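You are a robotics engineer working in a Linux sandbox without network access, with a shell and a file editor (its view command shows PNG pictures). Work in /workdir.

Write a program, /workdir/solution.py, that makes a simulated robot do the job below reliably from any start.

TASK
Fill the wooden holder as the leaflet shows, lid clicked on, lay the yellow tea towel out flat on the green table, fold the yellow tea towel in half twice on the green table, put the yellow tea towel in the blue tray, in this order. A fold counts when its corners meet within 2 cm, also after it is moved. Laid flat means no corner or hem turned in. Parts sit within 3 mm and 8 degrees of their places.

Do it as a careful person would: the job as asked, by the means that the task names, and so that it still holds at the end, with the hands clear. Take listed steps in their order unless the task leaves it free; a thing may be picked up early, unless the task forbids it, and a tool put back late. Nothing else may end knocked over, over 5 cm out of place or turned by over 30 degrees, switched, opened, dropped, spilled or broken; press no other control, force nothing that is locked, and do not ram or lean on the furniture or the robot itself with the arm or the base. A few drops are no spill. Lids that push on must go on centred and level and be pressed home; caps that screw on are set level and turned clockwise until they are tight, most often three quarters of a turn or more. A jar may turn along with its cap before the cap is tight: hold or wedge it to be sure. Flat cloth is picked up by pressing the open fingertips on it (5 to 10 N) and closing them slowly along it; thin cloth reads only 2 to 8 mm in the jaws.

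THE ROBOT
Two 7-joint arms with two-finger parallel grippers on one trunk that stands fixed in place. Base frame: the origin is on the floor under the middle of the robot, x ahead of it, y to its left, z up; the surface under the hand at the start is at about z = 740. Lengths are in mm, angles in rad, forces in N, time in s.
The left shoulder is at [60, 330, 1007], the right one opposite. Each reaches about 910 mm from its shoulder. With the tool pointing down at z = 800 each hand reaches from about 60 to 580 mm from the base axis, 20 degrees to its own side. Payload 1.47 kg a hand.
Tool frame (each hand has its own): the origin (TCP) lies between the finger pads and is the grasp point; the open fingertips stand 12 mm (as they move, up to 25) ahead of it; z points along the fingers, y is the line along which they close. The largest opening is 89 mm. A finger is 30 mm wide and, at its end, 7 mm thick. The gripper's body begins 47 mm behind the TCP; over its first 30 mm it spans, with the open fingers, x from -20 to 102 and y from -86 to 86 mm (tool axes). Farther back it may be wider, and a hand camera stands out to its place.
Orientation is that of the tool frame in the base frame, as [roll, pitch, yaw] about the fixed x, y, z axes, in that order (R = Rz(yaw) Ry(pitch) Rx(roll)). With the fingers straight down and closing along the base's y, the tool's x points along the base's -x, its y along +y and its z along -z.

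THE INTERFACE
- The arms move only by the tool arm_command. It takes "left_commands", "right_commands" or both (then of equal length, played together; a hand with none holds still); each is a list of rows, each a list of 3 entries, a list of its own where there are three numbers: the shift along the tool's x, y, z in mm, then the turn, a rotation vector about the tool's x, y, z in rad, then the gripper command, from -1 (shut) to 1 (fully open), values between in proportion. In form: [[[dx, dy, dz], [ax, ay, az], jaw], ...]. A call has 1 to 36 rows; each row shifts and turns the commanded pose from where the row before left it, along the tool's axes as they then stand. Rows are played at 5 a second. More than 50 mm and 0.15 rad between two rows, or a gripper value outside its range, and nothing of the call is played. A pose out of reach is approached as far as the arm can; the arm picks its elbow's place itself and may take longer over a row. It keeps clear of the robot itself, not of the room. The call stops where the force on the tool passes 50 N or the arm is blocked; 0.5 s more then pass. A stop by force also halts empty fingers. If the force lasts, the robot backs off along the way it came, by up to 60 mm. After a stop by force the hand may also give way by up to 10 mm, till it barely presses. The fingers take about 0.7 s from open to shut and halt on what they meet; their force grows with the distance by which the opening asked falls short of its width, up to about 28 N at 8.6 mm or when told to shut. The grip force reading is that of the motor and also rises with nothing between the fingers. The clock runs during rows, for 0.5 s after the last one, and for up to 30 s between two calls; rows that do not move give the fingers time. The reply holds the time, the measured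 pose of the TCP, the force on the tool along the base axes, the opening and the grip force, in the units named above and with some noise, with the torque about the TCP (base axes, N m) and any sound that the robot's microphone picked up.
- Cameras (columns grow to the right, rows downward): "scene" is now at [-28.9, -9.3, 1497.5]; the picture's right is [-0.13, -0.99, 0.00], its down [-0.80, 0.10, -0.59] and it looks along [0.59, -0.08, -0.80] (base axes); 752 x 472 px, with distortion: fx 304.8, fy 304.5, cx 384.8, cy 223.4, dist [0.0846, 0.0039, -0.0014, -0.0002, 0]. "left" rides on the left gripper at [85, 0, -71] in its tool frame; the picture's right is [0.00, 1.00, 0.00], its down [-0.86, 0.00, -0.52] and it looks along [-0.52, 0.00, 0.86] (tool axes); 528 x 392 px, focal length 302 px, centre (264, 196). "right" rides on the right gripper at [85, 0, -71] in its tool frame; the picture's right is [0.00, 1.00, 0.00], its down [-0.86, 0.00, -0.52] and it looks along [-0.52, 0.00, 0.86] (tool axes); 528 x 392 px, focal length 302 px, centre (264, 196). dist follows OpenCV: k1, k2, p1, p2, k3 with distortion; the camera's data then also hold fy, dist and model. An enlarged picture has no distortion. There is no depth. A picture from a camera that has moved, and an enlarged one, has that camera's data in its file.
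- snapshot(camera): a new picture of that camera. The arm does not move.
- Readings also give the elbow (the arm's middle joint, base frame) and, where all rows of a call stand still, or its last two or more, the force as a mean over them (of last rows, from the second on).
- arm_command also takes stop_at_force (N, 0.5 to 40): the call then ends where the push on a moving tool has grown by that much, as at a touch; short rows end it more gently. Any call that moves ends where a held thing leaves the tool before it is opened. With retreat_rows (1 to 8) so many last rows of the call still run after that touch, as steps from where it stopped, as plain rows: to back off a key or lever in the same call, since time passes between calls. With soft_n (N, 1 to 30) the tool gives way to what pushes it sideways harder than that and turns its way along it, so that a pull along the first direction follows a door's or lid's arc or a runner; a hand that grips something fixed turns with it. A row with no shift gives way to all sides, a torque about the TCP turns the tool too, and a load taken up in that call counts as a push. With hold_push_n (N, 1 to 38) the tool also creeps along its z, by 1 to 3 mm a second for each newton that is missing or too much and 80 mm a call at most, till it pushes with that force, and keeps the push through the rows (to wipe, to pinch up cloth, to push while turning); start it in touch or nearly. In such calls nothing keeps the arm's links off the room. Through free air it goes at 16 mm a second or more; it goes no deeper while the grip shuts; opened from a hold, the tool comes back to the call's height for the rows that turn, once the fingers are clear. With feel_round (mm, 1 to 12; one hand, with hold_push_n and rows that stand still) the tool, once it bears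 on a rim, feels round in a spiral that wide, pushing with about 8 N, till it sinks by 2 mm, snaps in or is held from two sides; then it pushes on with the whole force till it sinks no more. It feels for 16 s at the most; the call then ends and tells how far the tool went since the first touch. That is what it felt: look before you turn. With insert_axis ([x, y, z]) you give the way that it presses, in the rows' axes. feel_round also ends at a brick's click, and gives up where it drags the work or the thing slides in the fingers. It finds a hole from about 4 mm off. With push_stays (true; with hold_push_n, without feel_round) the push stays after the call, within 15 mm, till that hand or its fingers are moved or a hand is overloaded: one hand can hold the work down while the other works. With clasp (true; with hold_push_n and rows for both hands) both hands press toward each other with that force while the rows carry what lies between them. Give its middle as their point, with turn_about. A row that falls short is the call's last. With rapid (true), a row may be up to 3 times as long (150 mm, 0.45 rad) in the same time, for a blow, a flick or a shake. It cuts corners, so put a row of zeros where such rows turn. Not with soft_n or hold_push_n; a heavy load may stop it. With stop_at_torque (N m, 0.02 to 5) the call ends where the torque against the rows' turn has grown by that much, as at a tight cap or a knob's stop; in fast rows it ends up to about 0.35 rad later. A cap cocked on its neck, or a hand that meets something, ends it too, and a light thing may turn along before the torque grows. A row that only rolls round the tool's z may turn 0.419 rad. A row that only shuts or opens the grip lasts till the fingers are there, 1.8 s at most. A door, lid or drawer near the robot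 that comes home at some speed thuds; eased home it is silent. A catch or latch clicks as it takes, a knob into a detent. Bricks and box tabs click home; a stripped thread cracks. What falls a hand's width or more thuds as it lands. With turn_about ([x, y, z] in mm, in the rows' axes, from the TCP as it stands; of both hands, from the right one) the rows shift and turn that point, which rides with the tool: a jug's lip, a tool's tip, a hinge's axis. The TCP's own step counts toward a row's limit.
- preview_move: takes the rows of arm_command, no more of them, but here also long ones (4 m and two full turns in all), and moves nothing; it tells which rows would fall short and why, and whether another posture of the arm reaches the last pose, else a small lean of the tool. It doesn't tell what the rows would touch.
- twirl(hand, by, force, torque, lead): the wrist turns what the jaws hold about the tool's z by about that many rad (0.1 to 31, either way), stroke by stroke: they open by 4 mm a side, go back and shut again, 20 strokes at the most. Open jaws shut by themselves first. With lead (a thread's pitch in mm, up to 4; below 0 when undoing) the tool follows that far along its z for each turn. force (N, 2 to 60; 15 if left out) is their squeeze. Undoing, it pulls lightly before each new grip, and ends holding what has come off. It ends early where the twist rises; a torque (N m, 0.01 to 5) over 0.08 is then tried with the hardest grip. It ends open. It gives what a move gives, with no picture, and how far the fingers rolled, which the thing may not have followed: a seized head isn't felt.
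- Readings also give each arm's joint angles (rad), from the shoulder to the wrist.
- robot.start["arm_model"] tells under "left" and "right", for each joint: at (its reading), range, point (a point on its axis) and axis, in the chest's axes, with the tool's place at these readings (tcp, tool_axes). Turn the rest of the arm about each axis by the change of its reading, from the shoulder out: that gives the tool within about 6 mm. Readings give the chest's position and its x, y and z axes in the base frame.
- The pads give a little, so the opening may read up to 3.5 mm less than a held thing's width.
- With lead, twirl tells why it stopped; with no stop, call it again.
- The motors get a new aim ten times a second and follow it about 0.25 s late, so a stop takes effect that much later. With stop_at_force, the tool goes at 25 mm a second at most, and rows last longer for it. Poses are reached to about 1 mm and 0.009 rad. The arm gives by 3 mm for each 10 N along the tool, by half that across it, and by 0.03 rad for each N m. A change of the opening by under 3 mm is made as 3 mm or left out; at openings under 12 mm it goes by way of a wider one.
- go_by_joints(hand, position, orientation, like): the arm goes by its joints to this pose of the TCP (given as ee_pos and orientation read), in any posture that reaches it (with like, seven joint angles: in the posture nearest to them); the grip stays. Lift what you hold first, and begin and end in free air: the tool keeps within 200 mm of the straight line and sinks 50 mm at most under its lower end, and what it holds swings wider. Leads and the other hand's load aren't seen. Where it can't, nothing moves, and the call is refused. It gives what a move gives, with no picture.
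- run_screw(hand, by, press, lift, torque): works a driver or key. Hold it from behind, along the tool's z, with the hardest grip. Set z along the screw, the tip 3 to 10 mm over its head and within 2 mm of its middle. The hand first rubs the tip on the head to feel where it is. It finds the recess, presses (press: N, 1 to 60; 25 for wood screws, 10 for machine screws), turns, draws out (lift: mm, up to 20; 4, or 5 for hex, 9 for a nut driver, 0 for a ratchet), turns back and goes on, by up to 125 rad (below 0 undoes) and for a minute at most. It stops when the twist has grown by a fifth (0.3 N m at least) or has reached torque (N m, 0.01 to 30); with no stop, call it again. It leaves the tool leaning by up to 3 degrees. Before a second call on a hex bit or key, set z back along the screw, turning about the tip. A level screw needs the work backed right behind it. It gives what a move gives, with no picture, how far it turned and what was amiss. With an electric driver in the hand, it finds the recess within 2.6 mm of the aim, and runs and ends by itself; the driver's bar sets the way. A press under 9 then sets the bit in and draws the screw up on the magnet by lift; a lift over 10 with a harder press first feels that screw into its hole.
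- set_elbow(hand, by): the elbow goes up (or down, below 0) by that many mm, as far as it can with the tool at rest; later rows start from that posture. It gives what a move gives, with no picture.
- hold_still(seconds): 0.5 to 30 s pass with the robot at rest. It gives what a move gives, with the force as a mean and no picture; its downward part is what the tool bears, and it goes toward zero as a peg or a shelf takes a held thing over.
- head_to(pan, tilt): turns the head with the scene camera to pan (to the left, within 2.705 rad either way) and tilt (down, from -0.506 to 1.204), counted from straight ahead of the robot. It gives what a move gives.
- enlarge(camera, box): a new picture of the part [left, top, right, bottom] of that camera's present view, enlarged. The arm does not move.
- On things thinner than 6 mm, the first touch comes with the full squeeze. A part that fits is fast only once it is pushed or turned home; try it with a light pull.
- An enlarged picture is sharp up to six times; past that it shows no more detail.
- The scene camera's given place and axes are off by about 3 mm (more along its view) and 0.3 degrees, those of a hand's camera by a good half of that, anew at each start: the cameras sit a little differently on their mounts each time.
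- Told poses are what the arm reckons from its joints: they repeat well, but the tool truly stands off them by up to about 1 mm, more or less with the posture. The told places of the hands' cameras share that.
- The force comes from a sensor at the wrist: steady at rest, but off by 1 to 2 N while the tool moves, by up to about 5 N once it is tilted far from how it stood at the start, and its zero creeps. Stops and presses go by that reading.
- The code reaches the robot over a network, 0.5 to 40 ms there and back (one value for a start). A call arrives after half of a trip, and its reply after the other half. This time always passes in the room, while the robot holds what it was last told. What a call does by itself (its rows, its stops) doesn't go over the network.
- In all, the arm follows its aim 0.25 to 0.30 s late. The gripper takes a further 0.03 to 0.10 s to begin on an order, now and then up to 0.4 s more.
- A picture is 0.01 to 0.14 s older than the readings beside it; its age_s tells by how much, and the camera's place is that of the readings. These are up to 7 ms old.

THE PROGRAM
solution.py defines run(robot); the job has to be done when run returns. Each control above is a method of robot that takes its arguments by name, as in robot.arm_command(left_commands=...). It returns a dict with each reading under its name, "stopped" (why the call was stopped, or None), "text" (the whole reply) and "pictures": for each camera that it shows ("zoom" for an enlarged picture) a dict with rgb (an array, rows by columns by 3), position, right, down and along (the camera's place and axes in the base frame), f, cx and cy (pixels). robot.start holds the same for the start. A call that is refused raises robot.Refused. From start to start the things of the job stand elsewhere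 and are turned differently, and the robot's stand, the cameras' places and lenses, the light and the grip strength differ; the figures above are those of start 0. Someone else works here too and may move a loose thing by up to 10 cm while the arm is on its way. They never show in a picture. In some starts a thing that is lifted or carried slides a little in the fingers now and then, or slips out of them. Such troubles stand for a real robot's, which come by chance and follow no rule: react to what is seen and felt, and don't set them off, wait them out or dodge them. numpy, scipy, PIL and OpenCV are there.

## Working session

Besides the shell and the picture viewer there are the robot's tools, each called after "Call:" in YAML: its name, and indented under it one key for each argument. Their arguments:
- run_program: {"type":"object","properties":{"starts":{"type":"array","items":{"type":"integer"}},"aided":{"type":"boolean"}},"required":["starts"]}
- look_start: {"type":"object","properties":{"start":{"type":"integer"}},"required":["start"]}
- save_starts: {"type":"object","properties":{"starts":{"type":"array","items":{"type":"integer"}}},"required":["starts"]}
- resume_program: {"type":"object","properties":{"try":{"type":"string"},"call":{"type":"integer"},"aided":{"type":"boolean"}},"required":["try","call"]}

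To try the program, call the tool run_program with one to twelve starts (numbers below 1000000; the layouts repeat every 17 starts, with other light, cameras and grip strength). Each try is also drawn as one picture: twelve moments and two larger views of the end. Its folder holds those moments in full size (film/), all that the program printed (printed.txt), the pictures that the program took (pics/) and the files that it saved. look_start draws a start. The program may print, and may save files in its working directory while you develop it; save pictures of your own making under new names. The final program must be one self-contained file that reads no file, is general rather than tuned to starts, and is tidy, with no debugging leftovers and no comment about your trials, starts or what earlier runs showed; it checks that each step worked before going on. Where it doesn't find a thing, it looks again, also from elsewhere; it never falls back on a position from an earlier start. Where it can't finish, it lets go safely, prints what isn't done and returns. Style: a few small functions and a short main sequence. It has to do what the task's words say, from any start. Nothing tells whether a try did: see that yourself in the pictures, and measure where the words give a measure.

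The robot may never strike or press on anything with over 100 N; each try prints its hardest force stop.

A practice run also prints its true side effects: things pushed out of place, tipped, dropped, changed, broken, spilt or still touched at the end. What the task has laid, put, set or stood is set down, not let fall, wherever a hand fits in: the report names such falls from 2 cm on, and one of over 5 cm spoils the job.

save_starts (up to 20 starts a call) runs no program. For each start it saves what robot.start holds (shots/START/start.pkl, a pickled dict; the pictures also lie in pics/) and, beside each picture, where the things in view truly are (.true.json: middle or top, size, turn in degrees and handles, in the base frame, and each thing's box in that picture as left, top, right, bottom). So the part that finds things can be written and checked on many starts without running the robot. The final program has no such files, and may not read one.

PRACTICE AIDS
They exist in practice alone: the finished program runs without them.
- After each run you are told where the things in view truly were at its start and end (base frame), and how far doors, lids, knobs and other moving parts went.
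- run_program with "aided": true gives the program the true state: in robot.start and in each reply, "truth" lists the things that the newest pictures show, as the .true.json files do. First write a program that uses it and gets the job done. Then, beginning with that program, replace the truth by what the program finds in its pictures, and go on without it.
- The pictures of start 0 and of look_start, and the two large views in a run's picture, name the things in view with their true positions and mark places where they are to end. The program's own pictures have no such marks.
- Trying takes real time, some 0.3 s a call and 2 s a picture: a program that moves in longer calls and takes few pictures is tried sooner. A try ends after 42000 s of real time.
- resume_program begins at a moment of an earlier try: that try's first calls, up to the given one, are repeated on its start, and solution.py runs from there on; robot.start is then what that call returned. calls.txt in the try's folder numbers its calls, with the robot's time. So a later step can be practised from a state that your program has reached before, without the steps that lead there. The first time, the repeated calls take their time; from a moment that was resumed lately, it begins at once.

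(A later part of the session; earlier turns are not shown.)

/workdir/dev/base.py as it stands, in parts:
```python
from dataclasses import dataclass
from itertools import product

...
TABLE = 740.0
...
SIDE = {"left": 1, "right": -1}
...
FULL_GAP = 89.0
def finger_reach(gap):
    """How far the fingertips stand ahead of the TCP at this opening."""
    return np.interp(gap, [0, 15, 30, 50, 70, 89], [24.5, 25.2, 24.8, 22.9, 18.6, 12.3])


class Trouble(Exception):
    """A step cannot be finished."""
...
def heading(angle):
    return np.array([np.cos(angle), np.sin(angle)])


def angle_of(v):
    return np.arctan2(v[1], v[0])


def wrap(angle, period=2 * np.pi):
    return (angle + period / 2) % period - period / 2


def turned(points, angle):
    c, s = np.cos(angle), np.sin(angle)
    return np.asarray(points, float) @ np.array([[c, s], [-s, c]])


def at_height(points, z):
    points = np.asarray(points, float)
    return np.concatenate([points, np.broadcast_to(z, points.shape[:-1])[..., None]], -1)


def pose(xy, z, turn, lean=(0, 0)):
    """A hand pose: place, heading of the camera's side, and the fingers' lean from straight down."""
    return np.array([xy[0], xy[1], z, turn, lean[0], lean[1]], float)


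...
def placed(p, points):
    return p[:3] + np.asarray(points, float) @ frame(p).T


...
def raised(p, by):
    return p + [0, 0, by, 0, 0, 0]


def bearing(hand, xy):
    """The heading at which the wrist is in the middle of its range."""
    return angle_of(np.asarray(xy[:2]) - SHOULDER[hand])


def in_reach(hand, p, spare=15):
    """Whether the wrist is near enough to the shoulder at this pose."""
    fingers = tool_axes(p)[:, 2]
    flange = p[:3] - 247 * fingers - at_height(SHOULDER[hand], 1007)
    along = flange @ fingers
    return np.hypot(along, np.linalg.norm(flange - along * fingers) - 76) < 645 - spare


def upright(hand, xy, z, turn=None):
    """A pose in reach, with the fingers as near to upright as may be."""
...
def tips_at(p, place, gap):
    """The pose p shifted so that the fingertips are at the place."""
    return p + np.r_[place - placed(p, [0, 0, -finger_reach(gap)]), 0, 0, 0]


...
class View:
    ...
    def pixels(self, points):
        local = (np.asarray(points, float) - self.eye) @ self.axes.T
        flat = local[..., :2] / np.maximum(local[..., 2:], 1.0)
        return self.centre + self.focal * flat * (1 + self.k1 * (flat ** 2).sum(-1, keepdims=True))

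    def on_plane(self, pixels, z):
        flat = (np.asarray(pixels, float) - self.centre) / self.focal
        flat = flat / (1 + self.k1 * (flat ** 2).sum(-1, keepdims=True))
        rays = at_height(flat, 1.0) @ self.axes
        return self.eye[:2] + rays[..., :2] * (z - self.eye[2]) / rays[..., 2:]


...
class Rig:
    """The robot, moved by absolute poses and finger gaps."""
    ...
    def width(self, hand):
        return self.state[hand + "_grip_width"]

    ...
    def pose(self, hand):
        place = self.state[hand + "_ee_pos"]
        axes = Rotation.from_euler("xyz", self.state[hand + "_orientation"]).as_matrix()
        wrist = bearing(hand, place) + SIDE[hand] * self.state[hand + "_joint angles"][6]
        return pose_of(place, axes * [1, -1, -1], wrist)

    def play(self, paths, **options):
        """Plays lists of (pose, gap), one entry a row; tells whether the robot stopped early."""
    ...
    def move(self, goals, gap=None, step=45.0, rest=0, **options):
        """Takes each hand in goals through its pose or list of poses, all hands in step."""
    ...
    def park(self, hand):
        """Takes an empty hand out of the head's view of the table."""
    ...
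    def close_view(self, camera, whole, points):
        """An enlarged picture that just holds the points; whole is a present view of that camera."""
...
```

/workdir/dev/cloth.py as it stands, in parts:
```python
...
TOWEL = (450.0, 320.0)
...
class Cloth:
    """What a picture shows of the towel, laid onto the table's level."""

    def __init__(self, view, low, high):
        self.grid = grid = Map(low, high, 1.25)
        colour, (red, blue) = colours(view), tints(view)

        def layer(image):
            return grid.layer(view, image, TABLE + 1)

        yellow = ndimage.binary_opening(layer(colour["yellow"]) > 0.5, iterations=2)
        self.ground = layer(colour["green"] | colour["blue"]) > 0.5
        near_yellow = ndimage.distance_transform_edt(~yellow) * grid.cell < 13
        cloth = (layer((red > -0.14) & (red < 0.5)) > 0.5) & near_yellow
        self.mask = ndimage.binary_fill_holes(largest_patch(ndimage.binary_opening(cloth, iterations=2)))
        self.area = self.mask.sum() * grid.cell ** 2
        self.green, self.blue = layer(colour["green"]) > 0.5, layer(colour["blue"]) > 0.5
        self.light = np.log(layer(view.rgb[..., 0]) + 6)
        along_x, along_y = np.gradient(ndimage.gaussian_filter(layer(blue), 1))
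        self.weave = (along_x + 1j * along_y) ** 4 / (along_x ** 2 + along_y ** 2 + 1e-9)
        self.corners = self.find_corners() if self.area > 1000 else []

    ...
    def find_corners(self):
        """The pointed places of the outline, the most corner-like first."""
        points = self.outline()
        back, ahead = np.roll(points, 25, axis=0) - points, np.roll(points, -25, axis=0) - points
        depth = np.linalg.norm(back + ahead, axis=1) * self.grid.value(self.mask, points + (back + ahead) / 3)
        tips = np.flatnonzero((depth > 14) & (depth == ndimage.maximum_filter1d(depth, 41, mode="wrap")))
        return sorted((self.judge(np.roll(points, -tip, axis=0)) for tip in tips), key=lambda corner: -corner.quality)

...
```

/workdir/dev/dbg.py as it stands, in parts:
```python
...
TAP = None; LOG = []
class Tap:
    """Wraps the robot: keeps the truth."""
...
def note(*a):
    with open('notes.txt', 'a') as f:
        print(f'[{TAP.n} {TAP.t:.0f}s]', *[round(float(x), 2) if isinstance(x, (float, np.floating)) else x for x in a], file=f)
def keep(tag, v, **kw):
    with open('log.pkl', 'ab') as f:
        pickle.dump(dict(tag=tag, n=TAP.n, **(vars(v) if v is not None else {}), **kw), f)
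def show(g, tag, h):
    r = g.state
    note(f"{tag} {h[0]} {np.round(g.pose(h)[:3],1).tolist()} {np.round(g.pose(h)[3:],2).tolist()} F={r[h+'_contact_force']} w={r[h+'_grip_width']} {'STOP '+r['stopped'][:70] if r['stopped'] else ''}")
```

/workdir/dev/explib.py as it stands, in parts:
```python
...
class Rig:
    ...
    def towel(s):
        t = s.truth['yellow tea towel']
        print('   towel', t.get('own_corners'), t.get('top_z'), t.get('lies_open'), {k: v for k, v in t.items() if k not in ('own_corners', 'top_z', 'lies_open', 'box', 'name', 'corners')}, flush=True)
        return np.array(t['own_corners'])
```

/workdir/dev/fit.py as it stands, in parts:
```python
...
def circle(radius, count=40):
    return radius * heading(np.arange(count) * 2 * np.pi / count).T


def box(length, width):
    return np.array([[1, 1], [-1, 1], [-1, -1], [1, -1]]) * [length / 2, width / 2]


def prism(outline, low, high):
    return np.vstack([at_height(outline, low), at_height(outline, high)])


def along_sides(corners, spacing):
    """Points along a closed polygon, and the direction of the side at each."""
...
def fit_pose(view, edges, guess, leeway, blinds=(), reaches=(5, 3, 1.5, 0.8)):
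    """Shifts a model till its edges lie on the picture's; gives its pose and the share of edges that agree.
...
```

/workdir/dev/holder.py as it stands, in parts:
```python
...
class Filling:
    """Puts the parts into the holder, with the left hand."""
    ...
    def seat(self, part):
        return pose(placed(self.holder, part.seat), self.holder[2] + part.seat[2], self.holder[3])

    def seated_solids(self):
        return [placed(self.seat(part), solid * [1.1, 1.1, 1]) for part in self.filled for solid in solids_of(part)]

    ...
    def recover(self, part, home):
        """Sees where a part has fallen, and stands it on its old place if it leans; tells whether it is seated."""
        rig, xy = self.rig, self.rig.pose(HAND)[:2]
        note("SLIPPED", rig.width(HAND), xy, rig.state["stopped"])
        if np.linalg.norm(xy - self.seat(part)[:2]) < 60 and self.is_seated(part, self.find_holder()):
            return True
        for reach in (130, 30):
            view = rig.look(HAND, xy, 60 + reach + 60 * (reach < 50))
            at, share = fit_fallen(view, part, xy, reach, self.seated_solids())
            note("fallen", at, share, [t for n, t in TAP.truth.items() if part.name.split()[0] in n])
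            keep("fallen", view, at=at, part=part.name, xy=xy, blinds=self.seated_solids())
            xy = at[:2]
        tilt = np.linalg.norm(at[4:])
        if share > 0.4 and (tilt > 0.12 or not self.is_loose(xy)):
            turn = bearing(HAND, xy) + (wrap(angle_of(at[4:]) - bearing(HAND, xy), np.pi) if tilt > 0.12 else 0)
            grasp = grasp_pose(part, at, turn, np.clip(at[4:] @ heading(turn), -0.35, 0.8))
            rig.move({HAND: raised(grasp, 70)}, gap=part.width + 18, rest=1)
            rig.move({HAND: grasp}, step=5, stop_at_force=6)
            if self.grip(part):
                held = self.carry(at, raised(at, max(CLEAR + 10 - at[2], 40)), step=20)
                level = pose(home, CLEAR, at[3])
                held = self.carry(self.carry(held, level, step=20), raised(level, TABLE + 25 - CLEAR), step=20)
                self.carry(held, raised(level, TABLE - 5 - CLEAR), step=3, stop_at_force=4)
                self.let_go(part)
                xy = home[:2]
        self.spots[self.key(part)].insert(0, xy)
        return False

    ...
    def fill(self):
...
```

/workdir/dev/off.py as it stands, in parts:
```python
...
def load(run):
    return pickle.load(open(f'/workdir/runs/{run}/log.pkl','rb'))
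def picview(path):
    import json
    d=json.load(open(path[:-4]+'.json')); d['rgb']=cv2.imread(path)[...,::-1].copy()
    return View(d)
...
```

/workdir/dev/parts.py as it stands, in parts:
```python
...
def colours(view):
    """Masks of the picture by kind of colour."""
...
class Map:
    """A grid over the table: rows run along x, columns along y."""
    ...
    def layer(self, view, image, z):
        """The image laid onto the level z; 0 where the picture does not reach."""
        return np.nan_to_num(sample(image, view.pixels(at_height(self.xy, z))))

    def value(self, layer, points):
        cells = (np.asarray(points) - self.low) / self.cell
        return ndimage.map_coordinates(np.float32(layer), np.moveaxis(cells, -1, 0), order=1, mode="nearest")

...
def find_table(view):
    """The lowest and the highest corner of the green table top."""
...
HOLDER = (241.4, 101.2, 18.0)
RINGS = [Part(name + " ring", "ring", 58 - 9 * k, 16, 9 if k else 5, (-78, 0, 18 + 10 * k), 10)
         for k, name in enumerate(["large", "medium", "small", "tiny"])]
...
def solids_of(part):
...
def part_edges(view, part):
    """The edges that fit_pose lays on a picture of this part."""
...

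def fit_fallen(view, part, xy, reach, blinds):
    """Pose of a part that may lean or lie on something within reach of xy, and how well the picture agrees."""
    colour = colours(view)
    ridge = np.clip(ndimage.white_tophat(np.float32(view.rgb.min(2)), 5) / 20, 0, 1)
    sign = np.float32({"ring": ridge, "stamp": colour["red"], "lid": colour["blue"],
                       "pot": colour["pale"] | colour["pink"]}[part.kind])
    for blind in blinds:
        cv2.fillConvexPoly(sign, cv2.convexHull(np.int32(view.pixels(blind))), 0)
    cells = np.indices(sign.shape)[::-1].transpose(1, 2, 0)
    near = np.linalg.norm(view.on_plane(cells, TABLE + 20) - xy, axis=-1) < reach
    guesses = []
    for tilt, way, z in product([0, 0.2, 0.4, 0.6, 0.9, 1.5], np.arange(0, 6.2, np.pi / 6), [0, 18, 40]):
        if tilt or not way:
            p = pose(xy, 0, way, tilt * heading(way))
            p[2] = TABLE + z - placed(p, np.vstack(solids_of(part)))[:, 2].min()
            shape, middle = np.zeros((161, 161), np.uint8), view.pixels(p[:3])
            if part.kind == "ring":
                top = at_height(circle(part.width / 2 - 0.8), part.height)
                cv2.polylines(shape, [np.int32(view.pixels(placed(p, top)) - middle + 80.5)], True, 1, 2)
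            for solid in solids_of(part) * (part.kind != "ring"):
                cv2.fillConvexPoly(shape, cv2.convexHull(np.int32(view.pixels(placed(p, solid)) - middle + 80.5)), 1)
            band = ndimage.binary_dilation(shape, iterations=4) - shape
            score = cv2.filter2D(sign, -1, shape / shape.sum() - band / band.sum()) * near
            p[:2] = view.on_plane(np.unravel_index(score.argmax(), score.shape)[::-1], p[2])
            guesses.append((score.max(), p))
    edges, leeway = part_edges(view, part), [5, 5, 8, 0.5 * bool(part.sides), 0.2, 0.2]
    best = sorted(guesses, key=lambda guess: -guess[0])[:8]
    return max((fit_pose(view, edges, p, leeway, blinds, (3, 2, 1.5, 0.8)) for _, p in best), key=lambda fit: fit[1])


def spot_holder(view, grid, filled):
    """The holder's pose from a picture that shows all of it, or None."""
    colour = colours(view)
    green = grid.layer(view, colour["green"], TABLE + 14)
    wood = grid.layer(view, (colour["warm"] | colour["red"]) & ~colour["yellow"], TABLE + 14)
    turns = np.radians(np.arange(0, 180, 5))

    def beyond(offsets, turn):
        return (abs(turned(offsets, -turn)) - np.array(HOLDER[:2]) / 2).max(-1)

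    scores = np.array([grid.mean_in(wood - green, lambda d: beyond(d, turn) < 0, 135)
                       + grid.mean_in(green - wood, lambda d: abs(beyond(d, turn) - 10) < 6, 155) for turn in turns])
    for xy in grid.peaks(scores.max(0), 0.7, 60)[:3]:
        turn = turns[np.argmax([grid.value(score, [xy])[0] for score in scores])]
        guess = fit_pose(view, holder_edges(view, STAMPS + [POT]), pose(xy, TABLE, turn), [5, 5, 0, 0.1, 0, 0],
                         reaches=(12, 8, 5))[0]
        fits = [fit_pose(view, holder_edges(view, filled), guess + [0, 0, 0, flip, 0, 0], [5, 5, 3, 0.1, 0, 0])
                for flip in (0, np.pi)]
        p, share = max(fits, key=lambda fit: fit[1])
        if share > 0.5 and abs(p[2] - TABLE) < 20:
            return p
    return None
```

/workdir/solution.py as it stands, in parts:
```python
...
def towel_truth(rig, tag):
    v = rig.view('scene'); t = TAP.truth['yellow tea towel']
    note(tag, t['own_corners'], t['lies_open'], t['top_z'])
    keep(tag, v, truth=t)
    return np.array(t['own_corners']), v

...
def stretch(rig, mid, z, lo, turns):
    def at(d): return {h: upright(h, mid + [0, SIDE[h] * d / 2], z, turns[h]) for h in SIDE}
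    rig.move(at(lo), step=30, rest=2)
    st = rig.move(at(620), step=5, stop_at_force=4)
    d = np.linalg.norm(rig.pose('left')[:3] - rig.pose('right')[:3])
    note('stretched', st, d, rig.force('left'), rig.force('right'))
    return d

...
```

View /workdir/view/m.png

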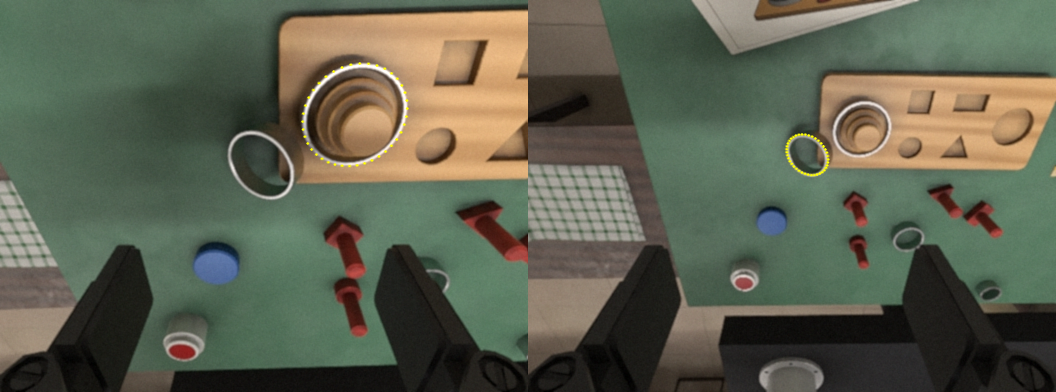

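```bash
cd /workdir/dev; python3 - <<'EOF'
s=open('parts.py').read()
a=s.index('def fit_fallen'); b=s.index('def spot_holder')
s=s[:a]+'''def stencil(view, part, p):
    """The pixels where the part shows its colour at this pose."""
    shape = np.zeros(view.rgb.shape[:2], np.uint8)
    if part.kind == "ring":
        top = at_height(circle(part.width / 2 - 0.8), part.height)
        return cv2.polylines(shape, [np.int32(view.pixels(placed(p, top)).round())], True, 1, 2)
    for solid in solids_of(part):
        cv2.fillConvexPoly(shape, cv2.convexHull(np.int32(view.pixels(placed(p, solid)).round())), 1)
    return shape


def fit_fallen(view, part, xy, reach, others):
    """Pose of a part that may lean or lie on something within reach of xy, and how well the picture agrees."""
    colour, spread = colours(view), np.ones((9, 9), np.uint8)
    sign = np.float32({"ring": np.clip(ndimage.white_tophat(view.rgb.min(2), 5) / 20, 0, 1), "stamp": colour["red"],
                       "lid": colour["blue"], "pot": colour["pale"] | colour["pink"]}[part.kind])
    for other, p in others:
        sign[cv2.dilate(stencil(view, other, p), spread[:5, :5]) > 0] = 0
    cells = np.indices(sign.shape)[::-1].transpose(1, 2, 0)
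    near = np.linalg.norm(view.on_plane(cells, TABLE + 20) - xy, axis=-1) < reach
    guesses = []
    for tilt, way, z in product([0, 0.2, 0.4, 0.6, 0.9, 1.5], np.arange(0, 6.2, np.pi / 6), [0, 18, 40]):
        if tilt or not way:
            p = pose(xy, 0, way, tilt * heading(way))
            p[2] = TABLE + z - placed(p, np.vstack(solids_of(part)))[:, 2].min()
            shape = cv2.getRectSubPix(stencil(view, part, p), (161, 161), view.pixels(p[:3]).round().tolist())
            band = cv2.dilate(shape, spread) - shape
            score = cv2.filter2D(sign, -1, shape / (shape.sum() + 1) - band / (band.sum() + 1)) * near
            p[:2] = view.on_plane(np.unravel_index(score.argmax(), score.shape)[::-1], p[2])
            guesses.append((score.max(), p))
    edges, leeway = part_edges(view, part), [5, 5, 8, 0.5 * bool(part.sides), 0.2, 0.2]
    best = sorted(guesses, key=lambda guess: -guess[0])[:8]
    return max((fit_pose(view, edges, p, leeway, (), (3, 2, 1.5, 0.8)) for _, p in best), key=lambda fit: fit[1])


'''+s[b:]
open('parts.py','w').write(s)
s=open('holder.py').read()
s=s.replace("fit_fallen(view, part, xy, reach, self.seated_solids())","fit_fallen(view, part, xy, reach, [(done, self.seat(done)) for done in self.filled])")
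s=s.replace("xy=xy, blinds=self.seated_solids())","xy=xy, holder=self.holder, filled=[p.name for p in self.filled])")
open('holder.py','w').write(s)
EOF
cat > m14.py <<'EOF'
from off import *
ims=[]
for f in ('050_left','061_left'):
    v=picview(f'/workdir/runs/008_start13/pics/{f}.png'); t0=time.time()
    H=spot_holder(v,Map((400,0),(800,500),4),[]) if f=='061_left' else None
    H=H if H is not None else spot_holder(picview('/workdir/runs/008_start13/pics/061_left.png'),Map((400,0),(800,500),4),[])
    p,share=fit_fallen(v,RINGS[1],np.array([560,300.]),130,[(RINGS[0],pose(placed(H,RINGS[0].seat),H[2]+18,0))])
    print(p,share,time.time()-t0)
EOF
python3 m14.py
cat > towel.py <<'EOF'


# ---------------------------------------------------------------- handling the towel

PINCH = 40.0  # the fingers' gap as they come down on the cloth
INSET = 22.0  # how far from its tip a corner is pinched


class Lost(Exception):
    """The towel is not in the fingers, or not where it was seen."""


def pinch_pose(hand, corner):
    """The hand's pose with the fingertips on the table across a corner, as upright as its reach allows."""
    ahead, choices = bearing(hand, corner.xy), []
    for flip, skew in product((0, np.pi), np.arange(-3, 4) * np.pi / 12):
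        xy = corner.xy - (INSET + 10 * abs(skew)) * heading(corner.outward)
        twist = wrap(corner.outward + flip + skew - ahead)
        later = twist + wrap(SIDE[hand] * np.pi / 2 - corner.outward) + ahead + SIDE[hand] * 0.5
        way = heading(ahead + twist) * np.sign(np.cos(twist))
        for pitch in np.arange(0, 0.9, 0.05):
            place = at_height(xy + 12 * np.sin(pitch) * way, TABLE + 15 * np.sin(pitch))
            p = tips_at(pose(xy, 0, ahead + twist, pitch * way), place, PINCH)
            if abs(twist) < 2.5 and in_reach(hand, raised(p, 50)):
                stoop = pitch * (4 if np.cos(twist) > 0 else 8)
                choices.append((stoop + abs(skew) + 0.3 * max(abs(twist), abs(later)), p))
                break
    return min(choices, key=lambda choice: choice[0], default=(np.inf, None))


class Towel:
    """Spreads, folds and carries the towel."""

    def __init__(self, rig, table, holder):
        self.rig, self.table, self.front = rig, table, table[0][0]
        self.holder_end = placed(holder, prism(box(*HOLDER[:2]), 0, 0))[:, 1].min()
        self.grid = Map(table[0] - 40, (table[1][0], table[1][1] + 40), 4)
        self.free = np.ones(self.grid.shape, bool)
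        self.twist = {}  # for each hand that holds cloth: its heading less that of the corner's tip

    def observe(self, tag="observe"):
        """The towel as the head sees it with the hands out of the way."""
        rig, (low, high) = self.rig, self.table
        for hand in SIDE:
            rig.park(hand)
        whole = rig.view("scene")
        cloth = Cloth(whole, low - [0, 40], high + [0, 40], 2.5)
        if cloth.area < 5000:
            raise Trouble("the towel is nowhere to be seen")
        frame = cloth.frame()
        hidden = self.grid.layer(whole, colours(whole)["green"], TABLE) > 0.5
        open_ = ndimage.distance_transform_edt(cloth.grid.value(cloth.mask, self.grid.xy) < 0.5) > 3
        self.free[open_] = hidden[open_]
        self.free &= ((self.grid.xy > low) & (self.grid.xy < high)).all(-1)
        close = rig.close_view("scene", whole, at_height(frame.mean(0) + 1.15 * (frame - frame.mean(0)), TABLE))
        cloth = Cloth(close, np.maximum(frame.min(0) - 40, [low[0] - 4, -2000]), frame.max(0) + 40)
        towel_note(tag, close, cloth)
        return cloth

    # -- holding

    def holding(self, hand, xy, z, outward):
        """The pose at which the held corner is at this place, with its tip turned that way."""
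        now, ahead = self.rig.pose(hand)[3], bearing(hand, xy)
        turn = now + wrap(outward + self.twist[hand] - now)
        p = upright(hand, xy, TABLE + z + 25, ahead + np.clip(turn - ahead, -2.5, 2.5))
        return tips_at(p, at_height(xy, TABLE + z), 0)

    def tips(self, hand):
        return placed(self.rig.pose(hand), [0, 0, -finger_reach(0)]) - [0, 0, TABLE]

    def carry(self, goals, step=25, **options):
        """Moves hands that hold cloth, and checks that they still do."""
        stopped = self.rig.move(goals, step=step, **options)
        if min(self.rig.width(hand) for hand in self.twist) < 0.8:
            note("LOST", [self.rig.width(hand) for hand in self.twist], self.rig.state["stopped"])
            raise Lost
        if stopped:
            note("stopped", self.rig.state["stopped"][:100])
        return stopped

    def edge(self):
        """How the two hands stand: the middle's x, y and height, the heading from right to left, the spacing."""
        left, right = self.tips("left"), self.tips("right")
        return np.array([*(left + right) / 2, angle_of(left - right) % (2 * np.pi), np.linalg.norm(left - right)])

    def sweep(self, edges, splay, step=25, **options):
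        """Takes the two hands through a list of edges; splay turns the corners' tips from along the edge to ahead."""
        stops = [self.edge()]
        for edge in np.array(edges, float):
            count = 1 + int(np.linalg.norm((edge - stops[-1]) * [1, 1, 1, 300, 0]) / 75)
            stops += list(np.linspace(stops[-1], edge, count + 1)[1:])
        return self.carry({hand: [self.holding(hand, e[:2] + side * e[4] / 2 * heading(e[3]), e[2],
                                               e[3] - np.pi / 2 + side * (np.pi / 2 - splay)) for e in stops[1:]]
                           for hand, side in SIDE.items()}, step, **options)

    def pinch(self, corners):
        """Looks at each corner from its hand, and pinches it up."""
        rig, grips = self.rig, {}
        for hand, corner in corners.items():
            p = pinch_pose(hand, corner)[1]
            rig.move({hand: upright(hand, p, TABLE + 150, p[3])}, gap=FULL_GAP, rest=1)
            view = rig.view(hand)
            near = Cloth(view, np.maximum(corner.xy - 110, [self.front - 4, -2000]), corner.xy + 110)
            same = [c for c in near.corners if np.linalg.norm(c.xy - corner.xy) < 25 and c.quality > corner.quality / 3]
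            note("pinch", hand, corner.xy, corner.quality, [(c.xy - corner.xy, round(c.quality, 2)) for c in same], p[3:])
            keep("hover", view, xy=corner.xy, truth=TAP.truth.get("yellow tea towel"))
            corner = same[0] if same else corner
            p = pinch_pose(hand, corner)[1]
            if p is None or near.grid.value(near.mask, [corner.xy - INSET * heading(corner.outward)])[0] < 0.5:
                note("NOT THERE")
                raise Lost
            rig.move({hand: raised(p, 45)}, gap=PINCH, step=25, rest=1)
            rig.move({hand: raised(p, -8)}, step=5, stop_at_force=4)
            rig.play({hand: [(rig.pose(hand), gap) for gap in [*np.linspace(PINCH, 0, 6), 0]]}, hold_push_n=7)
            show(rig, "pinched", hand)
            self.twist[hand] = rig.pose(hand)[3] - corner.outward
            self.carry({hand: raised(rig.pose(hand), 12)}, step=6)

    def release(self):
        """Lowers whatever the hands hold, lets go and lifts the hands."""
        rig, hands = self.rig, list(self.twist)
        for hand in hands:
            if rig.width(hand) > 0.8 and self.tips(hand)[2] > 36:
                rig.move({hand: upright(hand, rig.pose(hand), TABLE + 60, rig.pose(hand)[3])}, step=25)
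        if hands:
            rig.move({hand: rig.pose(hand) for hand in hands}, gap=PINCH + 6, rest=2)
            rig.move({hand: upright(hand, rig.pose(hand), TABLE + 140, rig.pose(hand)[3]) for hand in hands}, step=30)
        self.twist = {}

    # -- spreading

    def place_for_flat(self):
        """Middle and heading of the best place for the spread towel, with its length running away from the robot."""
        room = (ndimage.distance_transform_edt(self.free) - ndimage.distance_transform_edt(~self.free)) * self.grid.cell
        middles = Map((self.front + TOWEL[0] / 2, -300), (self.front + TOWEL[0] / 2 + 90, 250), 5).xy.reshape(-1, 2)
        best = []
        for turn in np.radians(np.arange(-20, 21, 4)):
            outline = turned(np.vstack([box(*TOWEL), along_sides(box(*TOWEL), 20)[0]]), turn)
            clear = self.grid.value(room, middles[:, None] + outline).min(1)
            score = np.minimum(clear, 22) + 0.15 * np.minimum(clear, 50) - 0.2 * middles[:, 0] - 20 * abs(turn)
            score -= 0.03 * abs(middles[:, 1])
            best.append((score.max(), middles[score.argmax()], turn, clear[score.argmax()]))
        note("place", *max(best, key=lambda choice: choice[0])[1:])
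        return max(best, key=lambda choice: choice[0])[1:3]

    def choose_pair(self, cloth):
        """Two corners for the two hands, if possible the ends of a short hem; or None."""
        choices = []
        for a, b in permutations(cloth.corners, 2):
            line, apart = angle_of(a.xy - b.xy), np.linalg.norm(a.xy - b.xy)
            good, poor = sorted((a, b), key=lambda corner: -corner.quality)
            on_hem = abs(abs(wrap(good.outward - angle_of(good.xy - poor.xy))) - np.pi / 4) < 0.25
            if good.quality > 0.3 and on_hem and abs(apart - TOWEL[1] + 5) < 20:
                worth = 2 + good.quality + 2 * poor.quality
            elif poor.quality > 0.3 and apart > 180:
                worth = 1 + good.quality + poor.quality + 0.5 * (apart < TOWEL[1] + 15)
            elif apart > np.hypot(*TOWEL) - 60:
                worth = 1 + (apart - np.hypot(*TOWEL)) / 100
            else:
                continue
            effort = pinch_pose("left", a)[0] + pinch_pose("right", b)[0]
            if np.sin(line) > -0.25 and effort < np.inf:
                choices.append((worth - 0.12 * effort + 0.3 * np.sin(line), {"left": a, "right": b}))
        return max(choices, key=lambda choice: choice[0], default=(0, None))[1]

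    def lay_pair(self, corners):
        """Lifts the towel by two corners, pulls it taut and lays it out."""
        middle, turn = self.place_for_flat()
        self.pinch(corners)
        x, y, _, line, spacing = self.edge()
        spacing, across = max(spacing - 10, 230), min(middle[1], self.holder_end - 260)
        self.sweep([[x, y, 220, line, spacing], [self.front + 70, across, 470, np.pi / 2, spacing]], 0, 30, rest=2)
        self.sweep([[self.front + 70, across, 470, np.pi / 2, 580]], 0, 5, stop_at_force=3)
        spacing = self.edge()[4] - 6
        towel_peek(self.rig, "stretched", spacing)
        if spacing < TOWEL[1] + 10:
            start = middle - (middle[0] - self.front + 70) / np.cos(turn) * heading(turn)
            end = middle + (TOWEL[0] / 2 - 15) * heading(turn)
            line = turn + np.pi / 2
            self.sweep([[*start, 480, line, spacing], [*start, 230, line, spacing]], np.pi / 4, 30, rest=2)
            self.sweep([[*(end - 60 * heading(turn)), 50, line, spacing], [*end, 14, line, spacing]], np.pi / 4, 20)
        else:
            depth = TOWEL[0] * TOWEL[1] / (spacing + 30) + 20
            y = min(middle[1], self.holder_end - (190 if spacing > TOWEL[0] + 10 else spacing / 2 + 45))
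            self.sweep([[self.front + depth + 50, y, depth + 20, np.pi / 2, spacing]], 0, 30, rest=3)
            self.sweep([[self.front + depth, y, depth - 60, np.pi / 2, spacing],
                        [self.front + 35, y, 32, np.pi / 2, spacing]], -0.6, 20)
        towel_peek(self.rig, "laid", spacing)

    def draw_out(self, cloth):
        """Lifts the towel by one corner, or by its end, and draws it out along the front of the table."""
        choices = [(3 * corner.quality - corner.xy[1] / 300 - 0.3 * pinch_pose("left", corner)[0], corner)
                   for corner in cloth.corners]
        self.pinch({"left": max(choices, key=lambda choice: choice[0])[1]})
        x, end = self.front + 110, self.table[1][1] - 35
        start = end - 590
        self.carry({"left": [self.holding("left", self.tips("left")[:2], 250, np.pi / 2),
                             self.holding("left", (x, min(start, self.holder_end - 120)), 570, np.pi / 2)]}, 30, rest=4)
        towel_peek(self.rig, "hanging", 0)
        self.carry({"left": [self.holding("left", (x - 20, start + 60), 450, np.pi / 2),
                             self.holding("left", (x - 20, end - 150), 100, np.pi / 2),
                             self.holding("left", (x - 20, end), 20, np.pi / 2)]})

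    def spread(self):
        """Works on the towel till it lies flat; gives its four corners."""
        for _ in range(10):
            cloth = self.observe()
            if (corners := cloth.flat_corners()) is not None:
                return corners
            try:
                if pair := self.choose_pair(cloth):
                    self.lay_pair(pair)
                else:
                    self.draw_out(cloth)
            except Lost:
                pass
            self.release()
        raise Trouble("the towel does not lie flat")
EOF
python3 - <<'EOF'
s=open('/workdir/dev/cloth.py').read()
s=s.replace("def __init__(self, view, low, high):\n        self.grid = grid = Map(low, high, 1.25)","def __init__(self, view, low, high, cell=1.25):\n        self.grid = grid = Map(low, high, cell)")
s=s.replace("self.corners = self.find_corners() if self.area > 1000 else []","self.corners = self.find_corners() if self.area > 1000 and cell < 2 else []")
s=s.replace("layer(colour[\"yellow\"]) > 0.5, iterations=2)","layer(colour[\"yellow\"]) > 0.5, iterations=round(2.5 / cell))")
s+='''
    def flat_corners(self):
        """The four corners if the towel lies spread with none of them turned in; else None."""
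        frame = self.frame()
        good = [corner.xy for corner in self.corners if corner.quality > 0.25]
        if len(good) < 4 or self.area < 0.9 * TOWEL[0] * TOWEL[1] or self.area < 0.93 * cv2.contourArea(np.float32(frame)):
            return None
        corners = np.array([min(good, key=lambda xy: np.linalg.norm(xy - point)) for point in frame])
        return corners if np.linalg.norm(corners - frame, axis=1).max() < 20 else None
'''
open('/workdir/dev/cloth.py','w').write(s)
s=open('/workdir/dev/base.py').read()
s=s.replace("from itertools import product","from itertools import permutations, product")
open('/workdir/dev/base.py','w').write(s)
s=open('/workdir/dev/dbg.py').read()
s+='''def towel_state():
    t = TAP.truth.get('yellow tea towel')
    if not t: return ()
    C = np.array(t['own_corners'])
    return (C.astype(int).tolist(), 'open', t['lies_open'], 'top', t['top_z'], 'sides', np.linalg.norm(C - np.roll(C, -1, 0), axis=1).round())
def towel_note(tag, view, cloth):
    note(tag.upper(), 'area', round(cloth.area / 1000), [round(float(c.quality), 2) for c in cloth.corners[:5]], *towel_state())
    keep(tag, view, truth=TAP.truth.get('yellow tea towel'), low=cloth.grid.low, high=cloth.grid.xy[-1, -1])
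def towel_peek(rig, tag, *a):
    v = rig.view('scene')
    note('  ' + tag, *a, *towel_state())
    keep('peek ' + tag, v, truth=TAP.truth.get('yellow tea towel'))
'''
open('/workdir/dev/dbg.py','w').write(s)
EOF
cat > e5.py <<'EOF'
def run(robot):
    robot = Tap(robot); rig = Rig(robot)
    rig.park('right'); rig.park('left')
    table = find_table(rig.view('scene'))
    f = Filling(rig, table)
    try:
        f.fill()
    except Trouble as e:
        note('TROUBLE', e); print(e); return
    note('PART1 DONE real', time.time()-robot.t0, 'scene error', rig.scene_error, 'levels', np.array(f.levels))
    table = find_table(rig.view('scene'))
    t = Towel(rig, table, f.holder)
    try:
        c = t.spread(); note('FLAT', c); print('flat')
    except Trouble as e:
        note('TROUBLE', e); print(e)
    note('real', time.time()-robot.t0)
EOF
cat > build.sh <<'EOF'
cd /workdir/dev; cat base.py fit.py parts.py holder.py cloth.py towel.py dbg.py $1 > ../solution.py; python3 -m py_compile ../solution.py
EOF
sh build.sh e5.py
```

```text
[547.32 299.36 753.42   4.71   0.07  -0.53] 0.5 1.803344488143921
[551.03 300.21 761.78   4.71   0.05  -0.52] 0.5 1.7848210334777832
```

```bash
cd /workdir/dev; cat > mock.py <<'EOF'
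"""Kinematic stand-in that only catches exceptions."""
import os, sys, pickle, numpy as np
from scipy.spatial.transform import Rotation as R
os.makedirs('/tmp/mock',exist_ok=True); os.chdir('/tmp/mock')
for f in ('notes.txt','log.pkl'):
    if os.path.exists(f): os.remove(f)
exec(open('/workdir/solution.py').read())
def loadlog(run):
    out=[]
    with open(f'/workdir/runs/{run}/log.pkl','rb') as f:
        while True:
            try: out.append(pickle.load(f))
            except EOFError: return out
class Mock:
    Refused=Exception
    def __init__(s,pics):
        s.st=pickle.load(open('/workdir/shots/8/start.pkl','rb')); s.st['stopped']=None; s.st['text']=''; s.start=dict(s.st); s.pics=pics; s.k=0
    def pic(s):
        d=s.pics[min(s.k,len(s.pics)-1)]
        p=dict(rgb=d['rgb'],position=d['eye'],right=d['axes'][0],down=d['axes'][1],along=d['axes'][2],f=d['focal'][0],cx=d['centre'][0]+.5,cy=d['centre'][1]+.5)
        if d['k1']: p['dist']=[d['k1']]
        return dict(s.st,pictures={k:p for k in('scene','left','right','zoom')})
    def snapshot(s,camera): return s.pic()
    def enlarge(s,camera,box): return s.pic()
    def go_by_joints(s,hand,position,orientation,like=None):
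        s.st[hand+'_ee_pos']=position; s.st[hand+'_orientation']=orientation; s.st[hand+'_joint angles']=[0]*7; s.k+=0; return dict(s.st)
    def arm_command(s,**kw):
        for h in('left','right'):
            rows=kw.get(h+'_commands')
            if not rows: continue
            assert len(rows)<=36
            if kw.get('stop_at_force')==3: rows=rows[:1]
            p=np.array(s.st[h+'_ee_pos']); r=R.from_euler('xyz',s.st[h+'_orientation'])
            for d,a,j in rows:
                assert np.linalg.norm(d)<=50 and np.linalg.norm(a)<=.15,(d,a)
                p=p+r.apply(d); r=r*R.from_rotvec(a)
            s.st[h+'_ee_pos']=p.tolist(); s.st[h+'_orientation']=r.as_euler('xyz').tolist(); s.st[h+'_grip_width']=max(2.5,(j+1)*44.5)
        return dict(s.st)
EOF
cat > /tmp/t1.py <<'EOF'
exec(open('/workdir/dev/mock.py').read())
L=loadlog('008_start8')
H=[d for d in L if d['tag']=='compare'][-1]['holder']
for tag in ('start','released'):
    m=Tap(Mock([d for d in L if d['tag']==tag])); rig=Rig(m)
    table=find_table(rig.view('scene')); t=Towel(rig,table,H)
    c=t.observe(); c.flat_corners(); pair=t.choose_pair(c); print(tag,pair,time.time()-m.t0)
    t.draw_out(c); t.release()
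    if pair: t.lay_pair(pair); t.release()
print(open('notes.txt').read())
EOF
python3 /tmp/t1.py 2>&1 | cut -c1-220
```

```text
start None 0.22568488121032715
released None 0.19518113136291504
[5 0s] OBSERVE area 39 [0.12, 0.09, 0.08, 0.07, 0.07]
[7 0s] pinch left [494.74 -74.68] 0.07 [(array([-0.34,  0.27]), np.float64(0.07))] [-1.08  0.    0.  ]
[10 0s] pinched l [484.1, -55.0, 755.8] [-1.09, 0.0, 0.0] F=[0.0, 0.0, 0.0] w=2.5 
[13 0s]   hanging 0
[5 0s] OBSERVE area 83 [0.27, 0.21, 0.11, 0.07, 0.05]
[7 0s] pinch left [452.65 -83.19] 0.27 [(array([0.56, 0.2 ]), np.float64(0.29))] [-0.12  0.    0.  ]
[10 0s] pinched l [431.4, -80.5, 755.8] [-0.12, 0.0, -0.0] F=[0.0, 0.0, 0.0] w=2.5 
[13 0s]   hanging 0
```

```bash
cd /workdir/dev; cat > /tmp/t1.py <<'EOF'
exec(open('/workdir/dev/mock.py').read())
L=loadlog('008_start8')
H=[d for d in L if d['tag']=='compare'][-1]['holder']
for tag in ('released zoom',):
    m=Tap(Mock([d for d in L if d['tag']=='released'])); rig=Rig(m)
    table=find_table(rig.view('scene')); t=Towel(rig,table,H)
    c=t.observe(); m._r.pics=[d for d in L if d['tag']==tag]
    c=Cloth(rig.view('scene'),*table); pair=t.choose_pair(c); print(tag,pair,time.time()-m.t0)
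    t.lay_pair(pair); t.release()
    a,b=c.corners[:2]
    t.lay_pair({'left':max(c.corners,key=lambda k:k.xy[1]),'right':min(c.corners,key=lambda k:k.xy[1])}); t.release()
print(open('notes.txt').read())
EOF
python3 /tmp/t1.py 2>&1 | cut -c1-220
```

```text
released zoom {'left': Corner(xy=array([267.82, 286.65]), outward=np.float64(2.0872579733024583), quality=np.float64(0.139789764706898)), 'right': Corner(xy=array([545.92, 139.02]), outward=np.float64(0.3481287768208467)
[5 0s] OBSERVE area 83 [0.27, 0.21, 0.11, 0.07, 0.05]
[6 0s] place [507.81   0.  ] 0.0 11.0
[8 0s] pinch left [267.82 286.65] 0.14 [(array([-4.  ,  0.14]), np.float64(0.15))] [-1.05  0.    0.  ]
[11 0s] pinched l [275.2, 268.0, 755.8] [-1.02, 0.0, -0.0] F=[0.0, 0.0, 0.0] w=2.5 
[14 0s] pinch right [545.92 139.02] 0.67 [(array([ 0.72, -0.31]), np.float64(0.63))] [0.35 0.   0.  ]
[17 0s] pinched r [525.8, 131.5, 755.8] [0.33, -0.0, -0.0] F=[0.0, 0.0, 0.0] w=2.5 
[21 0s]   stretched 279.19
[24 0s]   laid 279.19
[26 0s] place [507.81   0.  ] 0.0 11.0
[28 0s] pinch left [267.82 286.65] 0.14 [(array([-4.  ,  0.14]), np.float64(0.15))] [-1.05  0.    0.  ]
[31 0s] pinched l [275.2, 268.0, 755.8] [-1.02, -0.0, 0.0] F=[0.0, 0.0, 0.0] w=2.5 
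[34 0s] pinch right [ 320.24 -191.97] 0.05 [(array([-0.92, -0.49]), np.float64(0.05))] [1.62 0.   0.  ]
[37 0s] pinched r [318.9, -170.5, 755.8] [1.59, -0.0, -0.0] F=[0.0, 0.0, 0.0] w=2.5 
[41 0s]   stretched 434.58
[44 0s]   laid 434.58
```

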